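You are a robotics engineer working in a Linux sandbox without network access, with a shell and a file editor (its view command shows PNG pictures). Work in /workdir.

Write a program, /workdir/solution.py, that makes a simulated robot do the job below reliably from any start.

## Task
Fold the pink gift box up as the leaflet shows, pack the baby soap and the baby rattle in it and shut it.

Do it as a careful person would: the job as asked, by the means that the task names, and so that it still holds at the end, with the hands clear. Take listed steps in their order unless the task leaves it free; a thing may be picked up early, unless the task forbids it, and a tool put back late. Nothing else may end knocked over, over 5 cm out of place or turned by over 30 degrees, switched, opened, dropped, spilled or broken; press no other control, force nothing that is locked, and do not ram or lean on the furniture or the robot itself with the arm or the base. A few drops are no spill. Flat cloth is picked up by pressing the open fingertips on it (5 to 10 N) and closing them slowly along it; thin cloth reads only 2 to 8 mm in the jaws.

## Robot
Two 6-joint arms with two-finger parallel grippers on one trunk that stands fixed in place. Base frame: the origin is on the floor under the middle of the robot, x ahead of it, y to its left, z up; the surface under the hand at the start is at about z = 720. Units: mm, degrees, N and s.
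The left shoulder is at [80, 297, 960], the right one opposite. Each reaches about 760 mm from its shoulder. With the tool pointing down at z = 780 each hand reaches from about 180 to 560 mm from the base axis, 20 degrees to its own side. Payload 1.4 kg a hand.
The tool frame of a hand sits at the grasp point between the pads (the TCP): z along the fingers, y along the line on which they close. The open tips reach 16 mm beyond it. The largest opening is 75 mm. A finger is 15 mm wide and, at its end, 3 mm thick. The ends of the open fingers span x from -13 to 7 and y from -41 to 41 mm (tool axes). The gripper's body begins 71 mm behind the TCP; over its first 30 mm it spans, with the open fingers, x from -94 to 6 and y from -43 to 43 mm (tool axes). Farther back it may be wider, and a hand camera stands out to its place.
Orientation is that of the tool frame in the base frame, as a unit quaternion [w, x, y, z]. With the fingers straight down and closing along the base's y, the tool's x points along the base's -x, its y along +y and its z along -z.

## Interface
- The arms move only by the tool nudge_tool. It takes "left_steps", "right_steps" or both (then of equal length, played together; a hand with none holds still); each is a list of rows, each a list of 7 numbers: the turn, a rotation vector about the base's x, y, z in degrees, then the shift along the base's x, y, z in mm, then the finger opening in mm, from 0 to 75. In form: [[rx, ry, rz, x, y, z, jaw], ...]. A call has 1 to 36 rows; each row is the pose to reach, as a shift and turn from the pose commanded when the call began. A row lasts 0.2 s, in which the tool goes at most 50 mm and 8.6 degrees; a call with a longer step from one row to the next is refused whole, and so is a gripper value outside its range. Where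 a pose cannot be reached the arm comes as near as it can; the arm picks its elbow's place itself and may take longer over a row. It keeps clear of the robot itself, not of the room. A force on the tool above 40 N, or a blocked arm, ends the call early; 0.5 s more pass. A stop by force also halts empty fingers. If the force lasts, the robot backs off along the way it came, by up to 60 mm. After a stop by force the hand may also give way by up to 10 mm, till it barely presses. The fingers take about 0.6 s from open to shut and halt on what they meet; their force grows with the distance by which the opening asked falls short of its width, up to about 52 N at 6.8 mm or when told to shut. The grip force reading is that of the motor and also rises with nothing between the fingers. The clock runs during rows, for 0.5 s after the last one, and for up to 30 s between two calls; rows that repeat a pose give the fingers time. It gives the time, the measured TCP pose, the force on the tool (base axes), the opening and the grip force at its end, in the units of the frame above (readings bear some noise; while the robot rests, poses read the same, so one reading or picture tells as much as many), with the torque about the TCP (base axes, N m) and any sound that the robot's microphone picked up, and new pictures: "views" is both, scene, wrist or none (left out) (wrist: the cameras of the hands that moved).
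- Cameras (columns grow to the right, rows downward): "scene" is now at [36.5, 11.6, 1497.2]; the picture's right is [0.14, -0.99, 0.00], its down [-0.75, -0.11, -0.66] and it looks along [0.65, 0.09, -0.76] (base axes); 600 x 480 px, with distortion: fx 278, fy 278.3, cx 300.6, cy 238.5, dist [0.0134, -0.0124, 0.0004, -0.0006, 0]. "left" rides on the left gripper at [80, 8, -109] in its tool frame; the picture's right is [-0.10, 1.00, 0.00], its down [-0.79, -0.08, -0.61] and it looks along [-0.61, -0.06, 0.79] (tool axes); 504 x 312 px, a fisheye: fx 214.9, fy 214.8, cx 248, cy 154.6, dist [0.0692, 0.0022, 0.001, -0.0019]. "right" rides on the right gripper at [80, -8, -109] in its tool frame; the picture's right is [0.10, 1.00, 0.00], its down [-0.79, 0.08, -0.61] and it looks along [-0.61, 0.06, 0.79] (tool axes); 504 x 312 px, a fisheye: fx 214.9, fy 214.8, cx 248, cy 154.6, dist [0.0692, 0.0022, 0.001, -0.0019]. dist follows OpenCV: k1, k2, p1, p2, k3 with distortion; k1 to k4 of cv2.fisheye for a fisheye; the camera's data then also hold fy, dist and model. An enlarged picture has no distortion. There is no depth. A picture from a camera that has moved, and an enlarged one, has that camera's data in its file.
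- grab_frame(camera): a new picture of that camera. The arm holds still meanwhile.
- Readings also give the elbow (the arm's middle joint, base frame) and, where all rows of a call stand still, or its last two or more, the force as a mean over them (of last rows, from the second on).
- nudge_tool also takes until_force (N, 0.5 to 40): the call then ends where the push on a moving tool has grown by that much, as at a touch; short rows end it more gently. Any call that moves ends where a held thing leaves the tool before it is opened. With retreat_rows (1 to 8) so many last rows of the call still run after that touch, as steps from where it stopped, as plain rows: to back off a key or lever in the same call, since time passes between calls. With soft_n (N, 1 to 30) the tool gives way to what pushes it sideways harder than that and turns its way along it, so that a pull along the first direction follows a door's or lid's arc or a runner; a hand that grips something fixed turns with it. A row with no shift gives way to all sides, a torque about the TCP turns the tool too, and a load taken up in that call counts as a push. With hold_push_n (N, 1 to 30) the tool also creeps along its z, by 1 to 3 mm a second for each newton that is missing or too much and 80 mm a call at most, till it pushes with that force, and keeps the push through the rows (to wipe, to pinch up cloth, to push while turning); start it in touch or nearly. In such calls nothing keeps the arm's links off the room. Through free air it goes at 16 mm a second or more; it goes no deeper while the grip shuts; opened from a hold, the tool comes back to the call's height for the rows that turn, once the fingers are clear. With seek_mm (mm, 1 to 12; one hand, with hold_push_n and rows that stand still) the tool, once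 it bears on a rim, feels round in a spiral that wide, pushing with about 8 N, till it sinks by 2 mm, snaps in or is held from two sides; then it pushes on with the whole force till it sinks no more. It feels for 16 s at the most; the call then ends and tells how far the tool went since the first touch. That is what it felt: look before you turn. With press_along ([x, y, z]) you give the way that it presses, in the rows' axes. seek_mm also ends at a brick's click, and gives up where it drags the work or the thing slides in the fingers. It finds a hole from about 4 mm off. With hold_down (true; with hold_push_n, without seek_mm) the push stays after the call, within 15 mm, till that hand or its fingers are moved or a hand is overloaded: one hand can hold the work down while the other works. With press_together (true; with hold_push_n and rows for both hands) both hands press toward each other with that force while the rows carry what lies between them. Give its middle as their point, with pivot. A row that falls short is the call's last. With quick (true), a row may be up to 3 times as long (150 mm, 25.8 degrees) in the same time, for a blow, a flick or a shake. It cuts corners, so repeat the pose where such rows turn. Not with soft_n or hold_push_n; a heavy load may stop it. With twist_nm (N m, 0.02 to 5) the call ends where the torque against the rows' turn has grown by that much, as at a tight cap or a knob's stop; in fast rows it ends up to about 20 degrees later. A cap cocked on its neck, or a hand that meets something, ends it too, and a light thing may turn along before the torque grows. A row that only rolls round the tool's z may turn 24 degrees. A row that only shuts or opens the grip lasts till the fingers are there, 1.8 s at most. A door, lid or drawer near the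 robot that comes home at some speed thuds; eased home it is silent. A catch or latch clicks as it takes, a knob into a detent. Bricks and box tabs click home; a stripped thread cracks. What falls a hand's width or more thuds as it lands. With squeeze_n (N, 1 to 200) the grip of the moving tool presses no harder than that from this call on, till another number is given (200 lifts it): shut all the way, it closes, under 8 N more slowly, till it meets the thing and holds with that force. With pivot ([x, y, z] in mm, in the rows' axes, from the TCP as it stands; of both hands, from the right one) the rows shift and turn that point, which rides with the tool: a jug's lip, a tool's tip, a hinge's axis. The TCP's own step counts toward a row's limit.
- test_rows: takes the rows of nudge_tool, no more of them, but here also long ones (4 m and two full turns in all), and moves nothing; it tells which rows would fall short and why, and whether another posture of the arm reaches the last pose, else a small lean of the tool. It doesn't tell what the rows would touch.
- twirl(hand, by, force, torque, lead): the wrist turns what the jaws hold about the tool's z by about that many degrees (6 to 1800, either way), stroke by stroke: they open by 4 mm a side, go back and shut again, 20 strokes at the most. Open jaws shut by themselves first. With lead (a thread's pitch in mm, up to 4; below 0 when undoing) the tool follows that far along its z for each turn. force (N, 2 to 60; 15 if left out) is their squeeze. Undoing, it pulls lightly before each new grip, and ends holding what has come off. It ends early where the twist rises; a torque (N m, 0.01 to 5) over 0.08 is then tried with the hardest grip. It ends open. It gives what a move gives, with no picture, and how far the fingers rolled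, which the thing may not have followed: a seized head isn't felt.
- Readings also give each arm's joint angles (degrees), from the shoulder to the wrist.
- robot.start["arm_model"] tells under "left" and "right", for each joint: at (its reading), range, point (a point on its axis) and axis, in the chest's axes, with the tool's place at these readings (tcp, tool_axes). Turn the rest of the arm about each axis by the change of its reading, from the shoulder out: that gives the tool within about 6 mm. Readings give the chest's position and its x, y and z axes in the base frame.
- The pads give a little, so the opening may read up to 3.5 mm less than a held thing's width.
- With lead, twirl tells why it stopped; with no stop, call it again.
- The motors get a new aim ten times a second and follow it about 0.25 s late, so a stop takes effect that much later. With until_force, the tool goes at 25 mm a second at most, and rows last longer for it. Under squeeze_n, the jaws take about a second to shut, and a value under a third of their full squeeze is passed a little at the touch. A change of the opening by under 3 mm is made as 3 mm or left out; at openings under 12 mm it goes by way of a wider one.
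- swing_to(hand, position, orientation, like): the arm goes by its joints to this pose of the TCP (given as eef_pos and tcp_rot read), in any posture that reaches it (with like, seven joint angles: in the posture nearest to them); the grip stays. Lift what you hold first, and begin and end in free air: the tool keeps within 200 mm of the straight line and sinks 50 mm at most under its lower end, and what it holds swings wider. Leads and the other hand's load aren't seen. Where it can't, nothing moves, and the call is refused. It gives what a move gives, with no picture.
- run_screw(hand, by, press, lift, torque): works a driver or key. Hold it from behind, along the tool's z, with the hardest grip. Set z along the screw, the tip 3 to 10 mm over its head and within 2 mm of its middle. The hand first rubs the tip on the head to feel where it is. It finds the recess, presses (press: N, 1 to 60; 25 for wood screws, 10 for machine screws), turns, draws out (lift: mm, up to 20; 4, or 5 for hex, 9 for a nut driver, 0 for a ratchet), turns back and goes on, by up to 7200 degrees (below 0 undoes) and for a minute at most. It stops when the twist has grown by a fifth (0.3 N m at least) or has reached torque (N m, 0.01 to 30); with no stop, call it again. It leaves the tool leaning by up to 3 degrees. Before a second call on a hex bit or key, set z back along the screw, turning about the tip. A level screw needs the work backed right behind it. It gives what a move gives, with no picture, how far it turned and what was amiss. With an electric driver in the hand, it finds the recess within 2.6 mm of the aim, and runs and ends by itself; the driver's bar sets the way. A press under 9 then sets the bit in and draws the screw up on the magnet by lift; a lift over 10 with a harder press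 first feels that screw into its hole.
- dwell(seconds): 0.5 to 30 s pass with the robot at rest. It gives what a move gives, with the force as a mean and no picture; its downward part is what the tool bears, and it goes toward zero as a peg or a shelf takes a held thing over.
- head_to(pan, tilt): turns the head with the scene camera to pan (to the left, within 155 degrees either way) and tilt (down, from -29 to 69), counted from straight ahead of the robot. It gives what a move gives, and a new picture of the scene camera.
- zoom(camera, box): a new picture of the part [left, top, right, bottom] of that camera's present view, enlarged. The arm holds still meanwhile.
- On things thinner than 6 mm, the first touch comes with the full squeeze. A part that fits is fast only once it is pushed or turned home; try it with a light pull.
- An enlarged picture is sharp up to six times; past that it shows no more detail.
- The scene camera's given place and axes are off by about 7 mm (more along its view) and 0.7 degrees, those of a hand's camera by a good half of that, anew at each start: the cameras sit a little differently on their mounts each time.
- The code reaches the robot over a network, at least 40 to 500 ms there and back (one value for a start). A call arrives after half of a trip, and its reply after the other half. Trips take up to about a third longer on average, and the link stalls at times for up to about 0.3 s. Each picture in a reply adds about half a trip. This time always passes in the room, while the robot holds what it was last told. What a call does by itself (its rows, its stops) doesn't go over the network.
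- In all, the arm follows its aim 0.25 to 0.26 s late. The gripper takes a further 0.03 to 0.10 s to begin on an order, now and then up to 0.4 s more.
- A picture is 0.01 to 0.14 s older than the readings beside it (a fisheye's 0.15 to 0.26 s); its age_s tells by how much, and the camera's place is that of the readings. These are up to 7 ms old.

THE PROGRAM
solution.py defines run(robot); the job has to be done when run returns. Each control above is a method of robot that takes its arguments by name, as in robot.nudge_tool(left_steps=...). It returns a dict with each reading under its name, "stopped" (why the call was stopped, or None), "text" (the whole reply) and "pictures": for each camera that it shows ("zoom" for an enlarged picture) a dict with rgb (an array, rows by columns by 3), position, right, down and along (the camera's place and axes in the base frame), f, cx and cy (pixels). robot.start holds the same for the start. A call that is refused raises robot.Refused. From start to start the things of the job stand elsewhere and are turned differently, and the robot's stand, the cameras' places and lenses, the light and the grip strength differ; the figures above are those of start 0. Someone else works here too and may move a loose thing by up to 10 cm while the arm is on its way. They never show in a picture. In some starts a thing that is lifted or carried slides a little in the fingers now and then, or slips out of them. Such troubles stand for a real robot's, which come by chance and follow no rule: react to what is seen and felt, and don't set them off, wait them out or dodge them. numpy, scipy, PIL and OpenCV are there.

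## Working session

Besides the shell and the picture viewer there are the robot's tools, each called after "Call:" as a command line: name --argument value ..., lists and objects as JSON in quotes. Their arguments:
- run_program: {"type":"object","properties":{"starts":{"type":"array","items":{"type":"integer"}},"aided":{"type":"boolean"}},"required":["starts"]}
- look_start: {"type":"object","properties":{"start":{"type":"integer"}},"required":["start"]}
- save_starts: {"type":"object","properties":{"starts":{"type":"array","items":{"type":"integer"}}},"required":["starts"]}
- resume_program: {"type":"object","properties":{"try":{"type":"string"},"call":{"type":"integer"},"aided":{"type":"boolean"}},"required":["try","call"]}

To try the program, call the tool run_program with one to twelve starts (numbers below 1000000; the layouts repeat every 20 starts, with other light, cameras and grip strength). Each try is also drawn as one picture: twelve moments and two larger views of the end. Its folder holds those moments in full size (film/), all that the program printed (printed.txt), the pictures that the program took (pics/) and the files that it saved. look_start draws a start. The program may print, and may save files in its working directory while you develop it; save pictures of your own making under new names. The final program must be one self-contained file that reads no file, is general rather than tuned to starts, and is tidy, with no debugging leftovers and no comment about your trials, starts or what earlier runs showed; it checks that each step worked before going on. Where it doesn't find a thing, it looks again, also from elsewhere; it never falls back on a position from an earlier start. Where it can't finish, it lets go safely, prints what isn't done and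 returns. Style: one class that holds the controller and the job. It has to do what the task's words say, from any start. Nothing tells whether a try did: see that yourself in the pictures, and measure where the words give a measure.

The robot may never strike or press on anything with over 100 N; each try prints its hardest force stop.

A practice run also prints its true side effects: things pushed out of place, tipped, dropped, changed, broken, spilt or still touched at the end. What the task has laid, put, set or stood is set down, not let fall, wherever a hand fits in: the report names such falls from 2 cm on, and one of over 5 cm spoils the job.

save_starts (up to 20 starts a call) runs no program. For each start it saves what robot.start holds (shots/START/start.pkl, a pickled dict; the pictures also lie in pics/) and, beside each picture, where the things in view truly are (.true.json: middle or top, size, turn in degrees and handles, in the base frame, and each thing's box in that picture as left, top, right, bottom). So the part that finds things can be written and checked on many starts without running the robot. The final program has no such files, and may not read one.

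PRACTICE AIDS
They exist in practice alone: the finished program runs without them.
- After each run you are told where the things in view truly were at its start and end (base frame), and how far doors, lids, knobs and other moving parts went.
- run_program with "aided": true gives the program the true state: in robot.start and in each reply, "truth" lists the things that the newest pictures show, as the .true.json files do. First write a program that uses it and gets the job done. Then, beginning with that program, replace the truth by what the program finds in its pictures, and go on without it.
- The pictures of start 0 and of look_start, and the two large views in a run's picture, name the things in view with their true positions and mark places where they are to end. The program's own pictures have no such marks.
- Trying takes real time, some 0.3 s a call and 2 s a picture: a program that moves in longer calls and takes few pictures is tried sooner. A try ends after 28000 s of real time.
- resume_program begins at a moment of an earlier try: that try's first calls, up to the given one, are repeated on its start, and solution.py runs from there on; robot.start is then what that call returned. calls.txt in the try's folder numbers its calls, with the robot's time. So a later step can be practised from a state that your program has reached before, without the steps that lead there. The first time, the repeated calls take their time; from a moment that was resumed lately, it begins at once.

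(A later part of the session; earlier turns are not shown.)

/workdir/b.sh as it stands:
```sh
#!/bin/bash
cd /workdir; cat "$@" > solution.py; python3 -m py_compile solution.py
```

```bash
cd /workdir && cat src/20_sight.py; cat dev/trace.py dev/rec.py b2.sh
```

```text
    # Seeing the box

    def camera(self, hand=None, window=None):
        """A new picture of a hand's camera or else the scene camera, with its calibrated place."""
        name = hand.name if hand else 'scene'
        if window is None:
            picture = self.robot.grab_frame(camera=name)['pictures'][name]
        else:
            picture = self.robot.zoom(camera=name, box=[int(v) for v in window])['pictures']['zoom']
        if hand:
            p, R = self.felt_pose(hand)
            p, R = p + R @ hand.mount[0], R @ hand.mount[1]
        else:
            p = picture['position'] + self.head_shift
            R = self.head_turn @ squared_up([picture[key] for key in ('right', 'down', 'along')])
        return self.developed(picture, p, R, hand)

    @staticmethod
    def developed(picture, p, R, hand):
        """A camera with its picture's pinkness and the part that no black gripper hides."""
        rgb = cv2.GaussianBlur(picture['rgb'].astype(np.float32), (0, 0), 0.8)
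        pink, bright = rgb @ np.float32([1, -2, 1]), rgb.max(2)
        black = (bright < 0.37 * np.percentile(bright, 85)) & (pink < 12)
        black = cv2.morphologyEx(black.astype(np.uint8), cv2.MORPH_OPEN, np.ones((6, 6), np.uint8))
        clear = 1 - cv2.dilate(black, np.ones((7, 7), np.uint8), borderValue=1).astype(np.float32)
        return SimpleNamespace(p=p, R=R, lens=picture, rgb=rgb, pink=pink, clear=clear, hand=hand)

    def close_up(self, points, margin=8):
        """An enlarged scene picture that holds the points."""
        pixels = project(self.overview, np.reshape(points, (-1, 3)))
        middle, half = (pixels.max(0) + pixels.min(0)) / 2, np.ptp(pixels, axis=0) / 2 + margin
        size = np.array(self.overview.pink.shape[::-1])
        half = size * np.clip(max(half / size), 1 / 12, 1 / 2)
        middle = np.clip(middle, half, size - half)
        return self.camera(window=np.r_[middle - half, middle + half])

    def find_box(self, camera):
        """Search the table for the box's outline; gives its x, y and turn, and how well it fits."""
        step, reach = 4.0, 320
        grid = table_grid((150 - reach, 700 + reach), (-400 - reach, 400 + reach), step, CARD)
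        pixels = project(camera, grid)
        pink = sample(np.clip(camera.pink / PINK - 1, -1, 1) * camera.clear, pixels)
        pink *= (grid - camera.p) @ camera.R[:, 2] > 0
        guess = self.place if self.place is not None else [400, 0]
        best = -np.inf, None
        for yaw in range(0, 360, 3):
            shape = np.zeros((int(2 * reach / step),) * 2, np.uint8)
            for points in corners(panel_frames([*guess[:2], yaw], self.angles)):
                rays = points - camera.p
                shadow = camera.p + rays * (TABLE + CARD - camera.p[2]) / rays[:, 2:]
                cells = (shadow[:, :2] - guess[:2] + reach) / step
                cv2.fillPoly(shape, [np.round(cells[:, ::-1]).astype(np.int32)], 1)
            template = 2 * shape.astype(np.float32) - cv2.dilate(shape, np.ones((13, 13), np.uint8))
            score = cv2.matchTemplate(pink, template, cv2.TM_CCORR) / abs(template).sum()
            cell = np.unravel_index(score.argmax(), score.shape)
            if score[cell] > best[0]:
                best = score[cell], np.r_[grid[cell][:2] + reach, yaw]
        return best[1], best[0]

    def fit(self, cameras, reaches, slack, loose=(), camera_slack=None):
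        """Fit the box's place, its angles and the cameras' places to the cut edges in the pictures.

        `slack` is how far the box may be from where it is thought to be, `loose` the same for
        panels' angles, `camera_slack` for the cameras (mm, degrees). Gives the share of the
        edges in view that were found, and the information on all unknowns.
        """
        loose = dict(loose)
        spread = [slack, slack, slack / 2] + [loose.get(name, 0.01) for name in PANELS]
        for camera in cameras:
            spread += list(np.repeat(camera_slack or ((1.5, 0.4) if camera.hand else (0.01, 0.001)), 3))
        prior, moved, first = 1 / np.square(spread), np.zeros(len(spread)), 3 + len(PANELS)
        for reach in reaches:
            frames = panel_frames(self.place, self.angles)
            blocks, misses, looked = [], [], 0
            for k, camera in enumerate(cameras):
                points, number, pixels, normals, found = match_edges(camera, frames, reach)
                points, number, pixels, normals = (v[found] for v in (points, number, pixels, normals))
                miss, *shifted = (((project(camera, points + shift) - pixels) * normals).sum(1)
                                  for shift in np.r_[[ZERO], np.eye(3) * 0.01])
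                slope = (np.array(shifted) - miss).T / 0.01
                block = np.zeros((len(miss), len(spread)))
                block[:, :2] = slope[:, :2]
                block[:, 2] = np.radians(np.cross(points - frames[1][0], slope)[:, 2])
                for j, (panel, R, t) in enumerate(zip(PANELS.values(), *frames)):
                    moment = np.cross(points - R @ panel.pivot - t, slope) @ R @ panel.axis
                    block[:, 3 + j] = np.radians(moment) * MOVES[number, j]
                block[:, first + 6 * k:][:, :6] = -np.c_[slope, np.radians(np.cross(points - camera.p, slope))]
                blocks.append(block)
                misses.append(miss)
                looked += len(found)
            J, miss, scale, step = np.vstack(blocks), np.concatenate(misses), max(0.6, reach / 4), 0 * moved
            for _ in range(5):
                weight = 0.25 / (scale ** 2 + (miss + J @ step) ** 2)
                information = J.T @ (J * weight[:, None]) + np.diag(prior)
                step = -np.linalg.solve(information, J.T @ (weight * miss) + prior * moved)
            moved += step
            self.place = self.place + step[:3]
            self.angles = {name: angle + change for (name, angle), change in zip(self.angles.items(), step[3:])}
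            for camera, change in zip(cameras, step[first:].reshape(-1, 6)):
                camera.p, camera.R = camera.p + change[:3], turn(*change[3:]) @ camera.R
        return np.sum(abs(miss + J @ step) < 1) / max(looked, 20), information

    def scan(self, cameras, unsure):
        """Try each unsure panel at all angles in its range, and keep the one that the pictures bear out."""
        for name, (low, high) in unsure.items():
            later = [k for k, other in enumerate(PANELS) if other in unsure and name in lineage(other)[1:]]
            own = MOVES[:, list(PANELS).index(name)] & ~MOVES[:, later].any(1)
            wanted = own[EDGES[:, 0].astype(int)]

            def support(angle):
                frames = panel_frames(self.place, {**self.angles, name: angle})
                return sum(edge_support(camera, frames, wanted) for camera in cameras)

            self.angles[name] = max(np.arange(low, high + 1, 2.0), key=support)

    def track(self, cameras, unsure, slack):
        """Bring the box's place and angles up to date; gives the share of its edges that were found."""
        loose = {name: 3 for name, angle in self.angles.items() if abs(angle) > 1 or name in unsure}
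        expected = dict(self.angles)
        self.fit(cameras, (3 * slack, 2 * slack, 6, 4), slack, {**loose, **dict.fromkeys(unsure, 40)})
        self.angles.update({name: expected[name] for name in PANELS if name not in loose})
        self.scan(cameras, unsure)
        return self.fit(cameras, (5, 3, 2, 2), slack, loose)[0]

    def look(self, hand=None, unsure=(), slack=4):
        """Measure the box anew. `unsure` gives a range of angles for each panel that may have turned."""
        unsure, angles = dict(unsure), dict(self.angles)
        self.wait(0.5)
        cameras = [self.close_up(np.vstack(corners(panel_frames(self.place, self.angles))))]
        if hand:
            cameras.append(self.camera(hand))
        if self.track(cameras, unsure, slack) > 0.4:
            return
        self.angles = dict(angles)
        cameras = [self.camera()]
        self.place, _ = self.find_box(cameras[0])
        cameras = [self.close_up(np.vstack(corners(panel_frames(self.place, self.angles))), 20)]
        if self.track(cameras, unsure, 6) < 0.4:
            self.angles = angles
            raise RuntimeError('the box is not to be seen as it should be')

    # Calibrating the cameras and the arms on the flat blank

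    def calibrate_scene(self):
        for hand in self.hands:
            self.park(hand)
        self.reply = self.robot.head_to(pan=0, tilt=62)
        self.wait(0.5)
        self.overview = self.camera()
        self.place, score = self.find_box(self.overview)
        if score < 0.4:
            raise RuntimeError('the flat box is not to be seen')
        camera = self.close_up(np.vstack(corners(panel_frames(self.place, self.angles))))
        p, R = camera.p, camera.R
        self.fit([camera], (10, 6, 4, 2, 2), 20, camera_slack=(6, 0.6))
        self.head_turn, self.head_shift = camera.R @ R.T, camera.p - p

    def survey(self, hand):
        """Note where the hand's camera truly is at these readings, by what it sees of the blank."""
        camera, place = self.camera(hand), self.place
        if not hand.views:
            seen, _ = self.find_box(camera)
            about = turn(z=place[2] - seen[2])
            camera.p, camera.R = about @ (camera.p - [*seen[:2], 0]) + [*place[:2], 0], about @ camera.R
        share, information = self.fit([camera], (20, 14, 10, 6, 4, 3, 2, 2), 0.01, camera_slack=(20, 4))
        if share > 0.5:
            spread = np.linalg.inv(information)[-6:, -6:] + np.diag([0.5] * 3 + [0.02] * 3)
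            hand.views.append(SimpleNamespace(q=self.felt_joints(hand), p=camera.p, R=camera.R,
                                              weight=np.linalg.cholesky(np.linalg.inv(spread)).T))
            if len(hand.views) < 3:
                self.calibrate_hands()

    def sight_fingertips(self, hand):
        """Note where the hand's camera sees the ends of its own open fingers."""
        picture = self.robot.zoom(camera=hand.name, box=[168, 100, 328, 200])['pictures']['zoom']
        bright = cv2.GaussianBlur(picture['rgb'].max(2).astype(np.float32), (0, 0), 0.8)
        dark = bright < (np.percentile(bright, 5) + np.median(bright[:len(bright) // 4])) / 2
        dark = cv2.morphologyEx(dark.astype(np.uint8), cv2.MORPH_OPEN, np.ones((3, 3), np.uint8))
        _, labels, sizes, _ = cv2.connectedComponentsWithStats(dark)
        ends = []
        for label in np.argsort(-sizes[1:, cv2.CC_STAT_AREA])[:2] + 1:
            rows, columns = np.nonzero(labels == label)
            ends.append([columns[rows <= rows.min() + 4].mean(), rows.min()])
        if len(ends) == 2:
            hand.tips.append((np.array(sorted(ends)) - [picture['cx'], picture['cy']]) / picture['f'])

    def calibrate_hands(self):
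        """Solve for the arms' errors, the cameras' mounts and the scene camera's error on the table."""
        middle = np.array([*self.place[:2], 0])
        spread = [0.6] * 3 + [2.5] * 3 + [15] * 3 + [0.3, 0.5, 0.3] + [4] * 3 + [0.4] * 3

        def mount(hand, change):
            return hand.given_mount[0] + change[:3], hand.given_mount[1] @ turn(*change[3:])

        @cache
        def hand_misfit(number, own, scene):
            hand, own = self.hands[number], np.array(own)
            about, shift = turn(z=scene[2]), np.r_[scene[:2], 0]
            seat, tilt = mount(hand, own[12:])
            q = np.mean([view.q for view in hand.views] or [hand.home], 0)
            misses = [own / spread, (true_pose(hand, q, own[:12])[0] - forward(hand, q)[0]) / 5]
            if hand.tips:
                rays = (FINGERTIPS - seat) @ tilt
                misses.append((rays[:, :2] / rays[:, 2:] - np.median(hand.tips, 0)).ravel() / 0.002)
            for view in hand.views:
                p, R = true_pose(hand, view.q, own[:12])
                misses.append(view.weight @ np.r_[p + R @ seat - about @ (view.p - middle) - middle - shift,
                                                  turn_of(R @ tilt @ (about @ view.R).T)])
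            return np.concatenate(misses)

        def misfit(unknowns):
            return np.concatenate([unknowns[36:] / [12, 12, 0.7]] + [
                hand_misfit(k, tuple(unknowns[18 * k:][:18]), tuple(unknowns[36:])) for k in (0, 1)])

        unknowns = least_squares(misfit, np.zeros(39), loss='soft_l1', f_scale=2, ftol=1e-3,
                                 x_scale=spread * 2 + [12, 12, 0.7]).x
        about, shift = turn(z=unknowns[38]), np.r_[unknowns[36:38], 0]
        for hand, own in zip(self.hands, unknowns[:36].reshape(2, 18)):
            hand.error, hand.mount = own[:12], mount(hand, own[12:])
            hand.way = way(*true_pose(hand, hand.q), hand.way.jaw)
            for view in hand.views:
                view.p, view.R = about @ (view.p - middle) + middle + shift, about @ view.R
        eye = self.overview.lens['position']
        self.head_shift = about @ (eye + self.head_shift - middle) + middle + shift - eye
        self.head_turn = about @ self.head_turn
        self.place = self.place + unknowns[36:]

    def calibrate(self, views):
        for hand in self.hands:
            for x, y, z, yaw, roll, pitch in SURVEY[:views]:
                R = turn(z=yaw * hand.side) @ DOWN @ turn(y=-pitch) @ turn(x=roll * hand.side)
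                self.swing(hand, way([x, y * hand.side, TABLE + z], R, OPEN))
                self.wait(0.5)
                if len(hand.tips) < 3:
                    self.sight_fingertips(hand)
                self.survey(hand)
            self.park(hand)
        self.calibrate_hands()


SHORT={'right side':'sR','left side':'sL','right front ear':'eFR','left front ear':'eFL','right back ear':'eBR','left back ear':'eBL','right wing':'wR','left wing':'wL'}
def trace(s,r):
    """write a line per move / look to trace.txt"""
    f=open('trace.txt','w'); last={}
    def changes():
        o=[f'{SHORT.get(k,k)}={v:g}' for k,v in r.true.items() if k in PANELS and abs(v-last.get(k,0))>.45]; last.update({k:v for k,v in r.true.items() if k in PANELS and abs(v-last.get(k,0))>.45}); return ' '.join(o)
    def who():
        return [x for x in traceback.extract_stack() if x.filename==__FILE__ and x.name not in('work','go','play','who','swing','look','hover','wait','run','job','wrapped','rise','looked','tag','together')][-1:]
    def tag(): w=who(); return f'{w[0].name}:{w[0].lineno}' if w else ''
    def wrapf(name):
        old=getattr(s,name)
        def wrapped(*a,**k):
            try: return old(*a,**k)
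            finally:
                if s.place is not None and 'calibrate' not in tag() and not(name=='wait' and a[0]<1):
                    hs=[p[0] for p in a] if name=='play' else []
                    print(r.n,int(s.reply['time_s']),tag(),*[f"{h.name[0]} {s.fingertip(h,1).round().astype(int)}{s.fingertip(h,-1).round().astype(int)} j{s.opening(h):.0f} g{s.reply[h.name+'_finger_force']:.0f} F{np.round(np.array(s.reply[h.name+'_ft_force'])@turn(z=s.place[2])).astype(int)}" for h in hs],r.true.get('place'),r.true.get('tilt') or '',changes(),s.reply.get('heard') or '',file=f,flush=True)
        setattr(s,name,wrapped)
    wrapf('play'); wrapf('wait')
    oldl=s.look; oldt=s.track; sh=[]
    def tr(*a): v=oldt(*a); sh.append(round(float(v),2)); return v
    s.track=tr
    def looked(*a,**k):
        sh.clear()
        try: return oldl(*a,**k)
        finally:
            un=dict(a[1]) if len(a)>1 else dict(k.get('unsure',{}))
            print(r.n,'LOOK',tag(),sh,'err',wrap(s.place-r.true['place']) if 'place' in r.true else s.place,' '.join(f'{SHORT.get(n,n)}={s.angles[n]:.0f}({r.true.get(n,np.nan):.0f})' for n in PANELS if n in un or abs(s.angles[n]-r.true.get(n,s.angles[n]))>4),changes(),file=f,flush=True)
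    s.look=looked
    s.__dict__['_f']=lambda:f


import pickle, copy, traceback
np.set_printoptions(precision=1, suppress=True, linewidth=170)
TN={'inner wall':'inner','wall top':'top','front wall':'front','right front ear':'right front ear','left front ear':'left front ear','right side':'right side','left side':'left side','back wall':'back','right back ear':'right back ear','left back ear':'left back ear','lid':'lid','right lid wing':'right wing','left lid wing':'left wing','lid flap':'flap'}
class Rec:
    def __init__(s,robot): s._r=robot; s.start=robot.start; s.Refused=robot.Refused; s.log=[]; s.true={}; s.job=None; s.note(robot.start); s.n=0
    def note(s,r):
        for t in r.get('truth') or []:
            if t['name']=='pink gift box': s.true['place']=np.array([*t['centre'][:2],t['yaw']]); s.true['tilt']=t['tilt']
            elif t['name'][14:] in TN: s.true[TN[t['name'][14:]]]=t['now']
            elif t['name'].startswith('baby'): s.true[t['name'][5:]]=np.array([*t['centre'],t['yaw'],t['tilt']])
    def __getattr__(s,k):
        def f(**kw):
            before=s.job.state() if s.job else None
            r=getattr(s._r,k)(**kw); s.note(r); s.n+=1
            q={a:b for a,b in r.items() if a not in('pictures','truth')}
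            q['pictures']={a:{x:y for x,y in b.items() if x!='rgb'} for a,b in (r.get('pictures') or {}).items()}
            s.log.append(dict(call=k,kw=kw,reply=q,true=dict(s.true),state=before,where=[x.name for x in traceback.extract_stack()[:-1] if x.filename==__FILE__][2:]))
            odd=[l for l in r['text'].split('\n') if l.startswith(('heard','stopped','Stopped')) or 'out of reach' in l]
            if odd or r.get('stopped'): print('NOTE',s.n,r.get('time_s'),(r.get('stopped') or '')[:90],[o[:150] for o in odd])
            return r
        return f
__FILE__=Rec.note.__code__.co_filename
class Dev(GiftBoxJob):
    def state(s):
        d={k:v for k,v in vars(s).items() if k not in('robot','reply','hands','left','right','overview') and not callable(v)}
        d['hands']=[{k:v for k,v in vars(h).items() if k!='views'} for h in s.hands]
        if hasattr(s,'overview'): d['overview']=dict(p=s.overview.p,R=s.overview.R,lens={k:v for k,v in s.overview.lens.items() if k!='rgb'})
        return copy.deepcopy(d)
def run(robot):
    r=Rec(robot); s=Dev(r); r.job=s
    try: job(s,r)
    except Exception as e: print('FAIL',r.n,repr(e),[f'{x.name}:{x.lineno}' for x in traceback.extract_tb(e.__traceback__)][1:])
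    finally: pickle.dump(dict(log=r.log,start={k:v for k,v in robot.start.items()},end=s.state(),views=[h.views for h in s.hands]),open('rec.pkl','wb'))
#!/bin/bash
cd /workdir; ./b.sh src/*.py dev/rec.py dev/trace.py "$@"
```

Call:
run_program --starts '[0,8,13,15]' --aided true

```text
start 0: the program ran to its end; ended at 231 s after 143 calls; force stops 0; side effects: none; picture: runs/045_start0/film.png
truly, at the start (base frame, mm): pink gift box middle [429.0, 115.0, 721.0], turned 178.0 degrees; baby soap middle [547.0, 313.0, 729.0], turned 113.0 degrees; pink gift box inside top [429.0, 113.0, 723.0], turned 178.0 degrees; baby rattle middle [533.0, -309.0, 729.0], turned 130.0 degrees; pink gift box inner wall middle [434.0, 268.0, 721.0], turned to -0.0 degrees (shut 90.0, open 0.0); pink gift box wall top middle [433.0, 238.0, 721.0], turned to -0.0 degrees (shut 90.0, open 0.0); pink gift box front wall middle [432.0, 208.0, 721.0], turned to -0.0 degrees (shut 90.0, open 0.0); pink gift box right front ear middle [319.0, 211.0, 721.0], turned to -0.0 degrees (shut 90.0, open 0.0); pink gift box left front ear middle [545.0, 204.0, 721.0], turned to -0.0 degrees (shut 90.0, open 0.0); pink gift box right side middle [316.0, 119.0, 721.0], turned to -0.0 degrees (shut 90.0, open 0.0); pink gift box left side middle [542.0, 112.0, 721.0], turned to -0.0 degrees (shut 90.0, open 0.0); pink gift box back wall middle [426.0, 22.0, 721.0], turned to -0.0 degrees (shut 90.0, open 0.0); pink gift box right back ear middle [313.0, 26.0, 721.0], turned to 0.0 degrees (shut 90.0, open 0.0); pink gift box left back ear middle [539.0, 19.0, 721.0], turned to 0.0 degrees (shut 90.0, open 0.0); pink gift box lid middle [423.0, -66.0, 721.0], turned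 to -0.0 degrees (shut 90.0, open 0.0); pink gift box right lid wing middle [321.0, -66.0, 721.0], turned to 0.0 degrees (shut 90.0, open 0.0)
truly, at the end (base frame, mm): pink gift box middle [381.0, 49.0, 722.0], turned 178.0 degrees; baby soap middle [547.0, 313.0, 729.0], turned 113.0 degrees; pink gift box inside top [381.0, 47.0, 723.0], turned 178.0 degrees; baby rattle middle [533.0, -309.0, 729.0], turned 130.0 degrees; pink gift box inner wall middle [385.0, 201.0, 727.0], turned to 11.9 degrees (shut 90.0, open 0.0); pink gift box wall top middle [385.0, 172.0, 722.0], turned to 0.4 degrees (shut 90.0, open 0.0); pink gift box front wall middle [384.0, 142.0, 722.0], turned to -0.0 degrees (shut 90.0, open 0.0); pink gift box right front ear middle [271.0, 145.0, 722.0], turned to 0.0 degrees (shut 90.0, open 0.0); pink gift box left front ear middle [497.0, 138.0, 722.0], turned to 0.0 degrees (shut 90.0, open 0.0); pink gift box right side middle [268.0, 52.0, 722.0], turned to 0.0 degrees (shut 90.0, open 0.0); pink gift box left side middle [494.0, 45.0, 722.0], turned to 0.0 degrees (shut 90.0, open 0.0); pink gift box back wall middle [378.0, -44.0, 722.0], turned to -0.0 degrees (shut 90.0, open 0.0); pink gift box right back ear middle [265.0, -40.0, 722.0], turned to 0.0 degrees (shut 90.0, open 0.0); pink gift box left back ear middle [491.0, -47.0, 722.0], turned to 0.0 degrees (shut 90.0, open 0.0); pink gift box lid flap middle [373.0, -216.0, 721.0], turned to 0.0 degrees (shut 90.0, open 0.0); pink gift box right lid wing middle [273.0, -132.0, 722.0], turned to 0.0 degrees (shut 90.0, open 0.0)
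truly, parts that move: pink gift box inner wall turns from 90 (shut) to 0 (open) degrees: -0 at the start, -0 to 34.7 on the way, 11.9 at the end; pink gift box wall top turns from 90 (shut) to 0 (open) degrees: -0 at the start, -0 to 13.4 on the way, 0.4 at the end; pink gift box front wall turns from 90 (shut) to 0 (open) degrees: -0 at the start, -0.1 to 0.1 on the way, -0 at the end; pink gift box right front ear turns from 90 (shut) to 0 (open) degrees: -0 at the start, -0 to -0 on the way, 0 at the end; pink gift box left front ear turns from 90 (shut) to 0 (open) degrees: -0 at the start, -0 to -0 on the way, 0 at the end; pink gift box right side turns from 90 (shut) to 0 (open) degrees: -0 at the start, -0 to -0 on the way, 0 at the end; pink gift box left side turns from 90 (shut) to 0 (open) degrees: -0 at the start, -0 to -0 on the way, 0 at the end; pink gift box back wall turns from 90 (shut) to 0 (open) degrees: -0 at the start, -0 to -0 on the way, -0 at the end
FAIL 143 TypeError("can't multiply sequence by non-int of type 'numpy.bool'") ['job:1182', 'fold_up:896']

start 8: the program ran to its end; ended at 278 s after 160 calls; force stops 0; side effects: none; picture: runs/045_start8/film.png
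truly, at the start (base frame, mm): pink gift box middle [301.0, 37.0, 721.0], turned 159.0 degrees; baby soap middle [496.0, 259.0, 729.0], turned 179.0 degrees; pink gift box inside top [300.0, 36.0, 723.0], turned 159.0 degrees; baby rattle middle [519.0, -275.0, 729.0], turned 177.0 degrees; pink gift box inner wall middle [355.0, 180.0, 721.0], turned to 0.0 degrees (shut 90.0, open 0.0); pink gift box wall top middle [345.0, 152.0, 721.0], turned to -0.0 degrees (shut 90.0, open 0.0); pink gift box front wall middle [334.0, 124.0, 721.0], turned to -0.0 degrees (shut 90.0, open 0.0); pink gift box left front ear middle [440.0, 83.0, 721.0], turned to -0.0 degrees (shut 90.0, open 0.0); pink gift box right front ear middle [228.0, 164.0, 721.0], turned to -0.0 degrees (shut 90.0, open 0.0); pink gift box left side middle [407.0, -3.0, 721.0], turned to -0.0 degrees (shut 90.0, open 0.0); pink gift box right side middle [195.0, 77.0, 721.0], turned to -0.0 degrees (shut 90.0, open 0.0); pink gift box lid flap middle [207.0, -210.0, 721.0], turned to 0.0 degrees (shut 90.0, open 0.0); screwdriver middle [580.0, -419.0, 731.0], turned 84.0 degrees; pink gift box back wall middle [268.0, -50.0, 721.0], turned to -0.0 degrees (shut 90.0, open 0.0); pink gift box left back ear middle [374.0, -90.0, 721.0], turned to 0.0 degrees (shut 90.0, open 0.0); pink gift box left lid wing middle [330.0, -171.0, 721.0], turned to 0.0 degrees (shut 90.0, open 0.0)
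truly, at the end (base frame, mm): pink gift box middle [368.0, 42.0, 722.0], turned 158.0 degrees; baby soap middle [496.0, 259.0, 729.0], turned 179.0 degrees; pink gift box inside top [368.0, 40.0, 723.0], turned 158.0 degrees; baby rattle middle [519.0, -275.0, 729.0], turned 177.0 degrees; pink gift box inner wall middle [424.0, 183.0, 728.0], turned to 9.2 degrees (shut 90.0, open 0.0); pink gift box wall top middle [414.0, 156.0, 722.0], turned to 4.1 degrees (shut 90.0, open 0.0); pink gift box front wall middle [403.0, 129.0, 722.0], turned to -0.0 degrees (shut 90.0, open 0.0); pink gift box right front ear middle [298.0, 170.0, 722.0], turned to 0.0 degrees (shut 90.0, open 0.0); pink gift box left front ear middle [507.0, 86.0, 722.0], turned to 0.1 degrees (shut 90.0, open 0.0); pink gift box right side middle [263.0, 84.0, 722.0], turned to 0.1 degrees (shut 90.0, open 0.0); pink gift box left side middle [473.0, 0.0, 722.0], turned to 0.1 degrees (shut 90.0, open 0.0); pink gift box back wall middle [334.0, -45.0, 722.0], turned to -0.0 degrees (shut 90.0, open 0.0); pink gift box right back ear middle [229.0, -2.0, 722.0], turned to 0.0 degrees (shut 90.0, open 0.0); pink gift box left back ear middle [439.0, -86.0, 722.0], turned to 0.0 degrees (shut 90.0, open 0.0); pink gift box lid flap middle [270.0, -204.0, 722.0], turned to 0.0 degrees (shut 90.0, open 0.0); pink gift box left lid wing middle [394.0, -167.0, 722.0], turned to 0.0 degrees (shut 90.0, open 0.0)
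truly, parts that move: pink gift box inner wall turns from 90 (shut) to 0 (open) degrees: 0 at the start, 0 to 28.2 on the way, 9.2 at the end; pink gift box wall top turns from 90 (shut) to 0 (open) degrees: -0 at the start, -0 to 17.6 on the way, 4.1 at the end; pink gift box front wall turns from 90 (shut) to 0 (open) degrees: -0 at the start, -0 to 0.2 on the way, -0 at the end; pink gift box left front ear turns from 90 (shut) to 0 (open) degrees: -0 at the start, -0 to 0.1 on the way, 0.1 at the end; pink gift box right front ear turns from 90 (shut) to 0 (open) degrees: -0 at the start, -0 to -0 on the way, 0 at the end; pink gift box left side turns from 90 (shut) to 0 (open) degrees: -0 at the start, -0 to 0.1 on the way, 0.1 at the end; pink gift box right side turns from 90 (shut) to 0 (open) degrees: -0 at the start, -0 to 0.1 on the way, 0.1 at the end; pink gift box lid flap turns from 90 (shut) to 0 (open) degrees: 0 at the start, 0 to 0 on the way, 0 at the end
FAIL 160 TypeError("can't multiply sequence by non-int of type 'numpy.bool'") ['job:1182', 'fold_up:896']

start 13: the program ran to its end; ended at 269 s after 160 calls; force stops 0; side effects: none; picture: runs/045_start13/film.png
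truly, at the start (base frame, mm): pink gift box middle [467.0, -39.0, 721.0], turned 151.0 degrees; baby soap middle [633.0, 181.0, 729.0], turned 73.0 degrees; pink gift box inside top [466.0, -40.0, 723.0], turned 151.0 degrees; baby rattle middle [644.0, -381.0, 729.0], turned 114.0 degrees; pink gift box lid flap middle [339.0, -271.0, 721.0], turned to 0.0 degrees (shut 90.0, open 0.0); pink gift box lid middle [380.0, -198.0, 721.0], turned to -0.0 degrees (shut 90.0, open 0.0); pink gift box left lid wing middle [467.0, -249.0, 721.0], turned to 0.0 degrees (shut 90.0, open 0.0); pink gift box right lid wing middle [289.0, -151.0, 721.0], turned to 0.0 degrees (shut 90.0, open 0.0); loose right pink cabinet door middle [742.0, 677.0, 855.0], turned 132.0 degrees; screwdriver middle [768.0, 401.0, 733.0], turned 42.0 degrees
truly, at the end (base frame, mm): pink gift box middle [374.0, 42.0, 722.0], turned 152.0 degrees; baby soap middle [633.0, 181.0, 729.0], turned 73.0 degrees; pink gift box inside top [373.0, 41.0, 723.0], turned 152.0 degrees; baby rattle middle [644.0, -381.0, 729.0], turned 114.0 degrees; pink gift box inner wall middle [445.0, 177.0, 728.0], turned to 8.5 degrees (shut 90.0, open 0.0); pink gift box wall top middle [431.0, 151.0, 722.0], turned to 3.8 degrees (shut 90.0, open 0.0); pink gift box front wall middle [417.0, 125.0, 722.0], turned to 0.0 degrees (shut 90.0, open 0.0); pink gift box right front ear middle [317.0, 177.0, 722.0], turned to 0.0 degrees (shut 90.0, open 0.0); pink gift box left front ear middle [517.0, 72.0, 722.0], turned to 0.0 degrees (shut 90.0, open 0.0); pink gift box right side middle [274.0, 95.0, 722.0], turned to 0.0 degrees (shut 90.0, open 0.0); pink gift box left side middle [474.0, -10.0, 722.0],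 turned to 0.0 degrees (shut 90.0, open 0.0); pink gift box back wall middle [330.0, -40.0, 722.0], turned to -0.0 degrees (shut 90.0, open 0.0); pink gift box right back ear middle [231.0, 13.0, 722.0], turned to 0.0 degrees (shut 90.0, open 0.0); pink gift box left back ear middle [431.0, -92.0, 722.0], turned to 0.0 degrees (shut 90.0, open 0.0); pink gift box lid flap middle [250.0, -192.0, 722.0], turned to 0.0 degrees (shut 90.0, open 0.0); pink gift box left lid wing middle [378.0, -168.0, 722.0], turned to 0.0 degrees (shut 90.0, open 0.0)
truly, parts that move: pink gift box lid flap turns from 90 (shut) to 0 (open) degrees: 0 at the start, 0 to 0 on the way, 0 at the end; pink gift box lid turns from 90 (shut) to 0 (open) degrees: -0 at the start, -0 to -0 on the way, 0 at the end; pink gift box left lid wing turns from 90 (shut) to 0 (open) degrees: 0 at the start, 0 to 0 on the way, 0 at the end; pink gift box right lid wing turns from 90 (shut) to 0 (open) degrees: 0 at the start, 0 to 0 on the way, 0 at the end; pink gift box right front ear turns from 90 (shut) to 0 (open) degrees: -0 at the start, -0 to -0 on the way, 0 at the end; pink gift box right side turns from 90 (shut) to 0 (open) degrees: -0 at the start, -0 to -0 on the way, 0 at the end; pink gift box inner wall turns from 90 (shut) to 0 (open) degrees: -0 at the start, -0.1 to 29.1 on the way, 8.5 at the end; pink gift box wall top turns from 90 (shut) to 0 (open) degrees: -0 at the start, -0 to 19.7 on the way, 3.8 at the end
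FAIL 160 TypeError("can't multiply sequence by non-int of type 'numpy.bool'") ['job:1182', 'fold_up:896']

start 15: the program ran to its end; ended at 307 s after 159 calls; force stops 0; side effects: none; picture: runs/045_start15/film.png
truly, at the start (base frame, mm): pink gift box middle [365.0, 31.0, 721.0], turned -155.0 degrees; baby soap middle [562.0, 244.0, 729.0], turned -156.0 degrees; pink gift box inside top [365.0, 30.0, 723.0], turned -155.0 degrees; baby rattle middle [603.0, -325.0, 729.0], turned 7.0 degrees; right pink door pivot pin middle [508.0, 749.0, 866.0], slid to -0.0 (shut 0.0, open 8.0); pink gift box inner wall middle [299.0, 169.0, 721.0], turned to -0.0 degrees (shut 90.0, open 0.0); pink gift box right lid wing middle [352.0, -179.0, 721.0], turned to 0.0 degrees (shut 90.0, open 0.0); cabinet top panel middle [334.0, -765.0, 740.0], turned -94.0 degrees; pink gift box left front ear middle [427.0, 164.0, 721.0], turned to -0.0 degrees (shut 90.0, open 0.0); screwdriver middle [718.0, 501.0, 733.0], turned 42.0 degrees; pink gift box wall top middle [312.0, 143.0, 721.0], turned to -0.0 degrees (shut 90.0, open 0.0); pink gift box lid flap middle [479.0, -208.0, 721.0], turned to 0.0 degrees (shut 90.0, open 0.0); loose right pink cabinet door middle [692.0, 777.0, 855.0], turned 132.0 degrees; pink gift box front wall middle [325.0, 116.0, 721.0], turned to -0.0 degrees (shut 90.0, open 0.0)
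truly, at the end (base frame, mm): pink gift box middle [376.0, 40.0, 722.0], turned -155.0 degrees; baby soap middle [562.0, 244.0, 729.0], turned -156.0 degrees; pink gift box inside top [376.0, 38.0, 723.0], turned -155.0 degrees; baby rattle middle [603.0, -325.0, 729.0], turned 7.0 degrees; pink gift box inner wall middle [312.0, 178.0, 727.0], turned to 9.0 degrees (shut 90.0, open 0.0); pink gift box wall top middle [324.0, 151.0, 722.0], turned to 1.7 degrees (shut 90.0, open 0.0); pink gift box front wall middle [336.0, 124.0, 722.0], turned to -0.0 degrees (shut 90.0, open 0.0); pink gift box left front ear middle [439.0, 171.0, 722.0], turned to 0.0 degrees (shut 90.0, open 0.0); pink gift box right front ear middle [234.0, 76.0, 722.0], turned to 0.0 degrees (shut 90.0, open 0.0); pink gift box left side middle [478.0, 87.0, 722.0], turned to 0.0 degrees (shut 90.0, open 0.0); pink gift box right side middle [273.0, -8.0, 722.0], turned to 0.0 degrees (shut 90.0, open 0.0); pink gift box back wall middle [415.0, -45.0, 722.0], turned to -0.0 degrees (shut 90.0, open 0.0); pink gift box left back ear middle [517.0, 3.0, 722.0], turned to 0.0 degrees (shut 90.0, open 0.0); pink gift box right back ear middle [312.0, -92.0, 722.0], turned to 0.0 degrees (shut 90.0, open 0.0); pink gift box right lid wing middle [361.0, -170.0, 722.0], turned to 0.0 degrees (shut 90.0, open 0.0); pink gift box lid middle [452.0, -125.0, 721.0], turned to 0.0 degrees (shut 90.0, open 0.0)
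truly, parts that move: right pink door pivot pin slides from 0 (shut) to 8 (open) mm: -0 at the start, -0 to -0 on the way, -0 at the end; pink gift box inner wall turns from 90 (shut) to 0 (open) degrees: -0 at the start, -0 to 28.6 on the way, 9 at the end; pink gift box right lid wing turns from 90 (shut) to 0 (open) degrees: 0 at the start, 0 to 0 on the way, 0 at the end; pink gift box left front ear turns from 90 (shut) to 0 (open) degrees: -0 at the start, -0 to -0 on the way, 0 at the end; pink gift box wall top turns from 90 (shut) to 0 (open) degrees: -0 at the start, -0 to 15.4 on the way, 1.7 at the end; pink gift box lid flap turns from 90 (shut) to 0 (open) degrees: 0 at the start, 0 to 0 on the way, 0 at the end; pink gift box front wall turns from 90 (shut) to 0 (open) degrees: -0 at the start, -0.1 to 0.1 on the way, -0 at the end; pink gift box right front ear turns from 90 (shut) to 0 (open) degrees: -0 at the start, -0 to -0 on the way, 0 at the end
FAIL 159 TypeError("can't multiply sequence by non-int of type 'numpy.bool'") ['job:1182', 'fold_up:896']
```

```bash
cd /workdir && cat runs/045_start8/trace.txt | cut -c1-200; cat runs/045_start15/trace.txt | cut -c1-200 | head -20
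```

```text
24 34 park:543 l [ 136 -354  194][ 110 -283  195] j75 g0 F[-3 -2  0] [301.  37. 159.]   
40 59 park:543 r [-134  351  196][-161  422  195] j75 g0 F[-3  0  1] [301.  37. 159.]   
41 64 hold:802 l [  5 -39  80][ 6 37 81] j75 g0 F[ 5 -1  0] [301.  37. 159.]   
44 LOOK hold:802 [0.9] err [ 1.  -1.   0.2]  
45 68 hold:803 l [  7 -36  13][ 7 41 13] j75 g0 F[ 0 -1  2] [301.  37. 159.]   
46 70 hold:804 l [  5 -36   4][ 5 40  4] j75 g0 F[ 0  1 20] [301.  37. 159.]   
47 75 drag_box:822 l [-52 -69   4][-52   7   4] j75 g0 F[-2  2 19] [360.  44. 158.]   
48 78 drag_box:823 l [-33 -63   5][-57  10   4] j75 g0 F[ 1  1 19] [360.  44. 158.]   
49 81 drag_box:825 l [  0 -38  80][ 0 38 80] j75 g0 F[ 1  0 -2] [361.  44. 158.]   
50 84 park:543 l [  75 -378  195][  74 -302  195] j75 g0 F[-4 -2  1] [361.  44. 158.]   
54 LOOK drag_box:827 [0.03, 0.87] err [ 0.7 -0.9  0.4]  
55 91 hold:802 l [  1 -38  81][ 2 38 81] j75 g0 F[ 6 -1  1] [361.  44. 158.]   
58 LOOK hold:802 [0.9] err [ 0.7 -1.   0.4]  
59 95 hold:803 l [  4 -35  13][ 5 41 13] j75 g0 F[0 0 1] [361.  44. 158.]   
60 97 hold:804 l [  2 -35   4][ 2 41  4] j75 g0 F[-1  3 20] [361.  44. 158.]   
61 100 drag_box:822 l [ -6 -37   4][-6 39  4] j75 g0 F[-3  3 19] [369.  43. 158.]   
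62 103 drag_box:823 l [ -6 -37   4][-31  34   4] j75 g0 F[-3  2 19] [369.  43. 158.]   
63 106 drag_box:825 l [ -1 -38  79][-1 38 79] j75 g0 F[ 0  0 -1] [369.  43. 158.]   
64 109 park:543 l [  77 -377  196][  75 -300  196] j75 g0 F[-3  0  2] [369.  43. 158.]   
68 LOOK drag_box:827 [0.01, 0.85] err [ 0.4 -1.   0.4]  
69 115 hold:802 l [  3 -40  82][ 5 36 82] j75 g0 F[ 5 -2  0] [369.  43. 158.]   
72 LOOK hold:802 [0.93] err [ 0.5 -1.1  0.4]  
73 119 hold:803 l [  5 -36  13][ 6 40 14] j75 g0 F[0 1 1] [369.  43. 158.]   
74 122 hold:804 l [  2 -35   4][ 2 41  4] j75 g0 F[ 0  0 19] [369.  43. 158.]   
75 125 drag_box:823 l [  3 -36   4][-23  36   4] j75 g0 F[-3  3 19] [369.  43. 158.]   
76 128 drag_box:825 l [  1 -39  79][ 1 37 79] j75 g0 F[ 1  1 -2] [369.  43. 158.]   
77 131 park:543 l [  77 -378  195][  75 -302  194] j75 g0 F[-3 -2  1] [369.  43. 158.]   
81 LOOK drag_box:827 [0.02, 0.86] err [ 0.4 -0.9  0.4]  
115 192 park:543 l [ 204 -323  193][ 176 -252  192] j75 g0 F[ 1  1 -2] [369.  43. 158.]   
149 250 park:543 r [-75 383 191][-103  453  191] j75 g0 F[-1 -1 -2] [369.  43. 158.]   
151 LOOK  [0.87] err [ 0.9 -1.2  0.4]  
152 258 fold_up:887 l [   4 -177   78][   5 -101   81] j75 g0 F[6 0 0] [369.  43. 158.]   
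155 LOOK fold_up:887 [0.85] err [ 0.8 -1.2  0.4]  
156 262 land:834 l [   3 -180    9][   3 -104   13] j75 g0 F[0 0 1] [369.  43. 158.]   
157 265 land:835 l [   4 -181    0][   4 -105    3] j75 g0 F[ 0  1 30] [369.  43. 158.]   
158 271 pinch_up:843 l [   4 -178    0][   4 -106    3] j71 g13 F[-3 -2 30] [369.  44. 158.]   
159 274 pinch_up:850 l [   0 -161   41][   1 -113    6] j59 g6 F[ 3 -2 26] [368.  42. 158.]  inner=28.2 top=17.6 
160 278 pinch_up:855 l [   4 -185   16][   4 -110    5] j75 g0 F[ 0  0 -3] [368.  42. 158.]  inner=9.2 top=4.1 
24 38 park:543 l [-115 -378  194][ -81 -310  195] j75 g0 F[-3  0  1] [ 365.   31. -155.]   
40 67 park:543 r [213 308 196][245 377 196] j75 g0 F[-1  2  0] [ 365.   31. -155.]   
41 72 hold:802 l [  2 -41  83][ 4 35 82] j75 g0 F[ 3 -4  0] [ 365.   31. -155.]   
44 LOOK hold:802 [0.88] err [-2.9 -0.8  0.4]  
45 77 hold:803 l [  6 -40  13][ 6 36 13] j75 g0 F[-1 -1  1] [ 365.   31. -155.]   
46 79 hold:804 l [  5 -37   2][ 6 39  2] j75 g0 F[-2  2 20] [ 365.   31. -155.]   
47 82 drag_box:822 l [-12 -42   2][-11  34   2] j75 g0 F[-3  5 18] [ 376.   40. -155.]   
48 86 drag_box:823 l [-33 -37   2][-6 34  2] j75 g0 F[-1 -3 20] [ 376.   40. -155.]   
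49 89 drag_box:825 l [ -3 -40  80][-3 36 81] j75 g0 F[ 0  0 -2] [ 376.   40. -155.]   
50 93 park:543 l [  76 -377  195][  74 -301  194] j75 g0 F[-3 -1  1] [ 376.   40. -155.]   
54 LOOK drag_box:827 [0.07, 0.91] err [-3.1 -1.3 -0.1]  
55 101 hold:802 l [  1 -41  82][ 3 35 82] j75 g0 F[ 3 -5  0] [ 376.   40. -155.]   
58 LOOK hold:802 [0.89] err [-3.  -1.4 -0.1]  
59 106 hold:803 l [  4 -40  13][ 5 36 12] j75 g0 F[0 0 1] [ 376.   40. -155.]   
60 108 hold:804 l [  5 -38   2][ 5 38  2] j75 g0 F[-1 -1 18] [ 376.   40. -155.]   
61 112 drag_box:823 l [-15 -36   1][13 35  1] j75 g0 F[ 0 -1 20] [ 376.   40. -155.]   
62 116 drag_box:825 l [ -2 -38  80][-2 38 81] j75 g0 F[ 0  0 -2] [ 376.   40. -155.]   
63 119 park:543 l [  76 -377  195][  74 -301  195] j75 g0 F[-2  0  1] [ 376.   40. -155.]   
67 LOOK drag_box:827 [0.07, 0.89] err [-3.1 -1.3 -0.1]  
68 127 hold:802 l [  1 -40  82][ 4 36 82] j75 g0 F[ 4 -5  0] [ 376.   40. -155.]   
```

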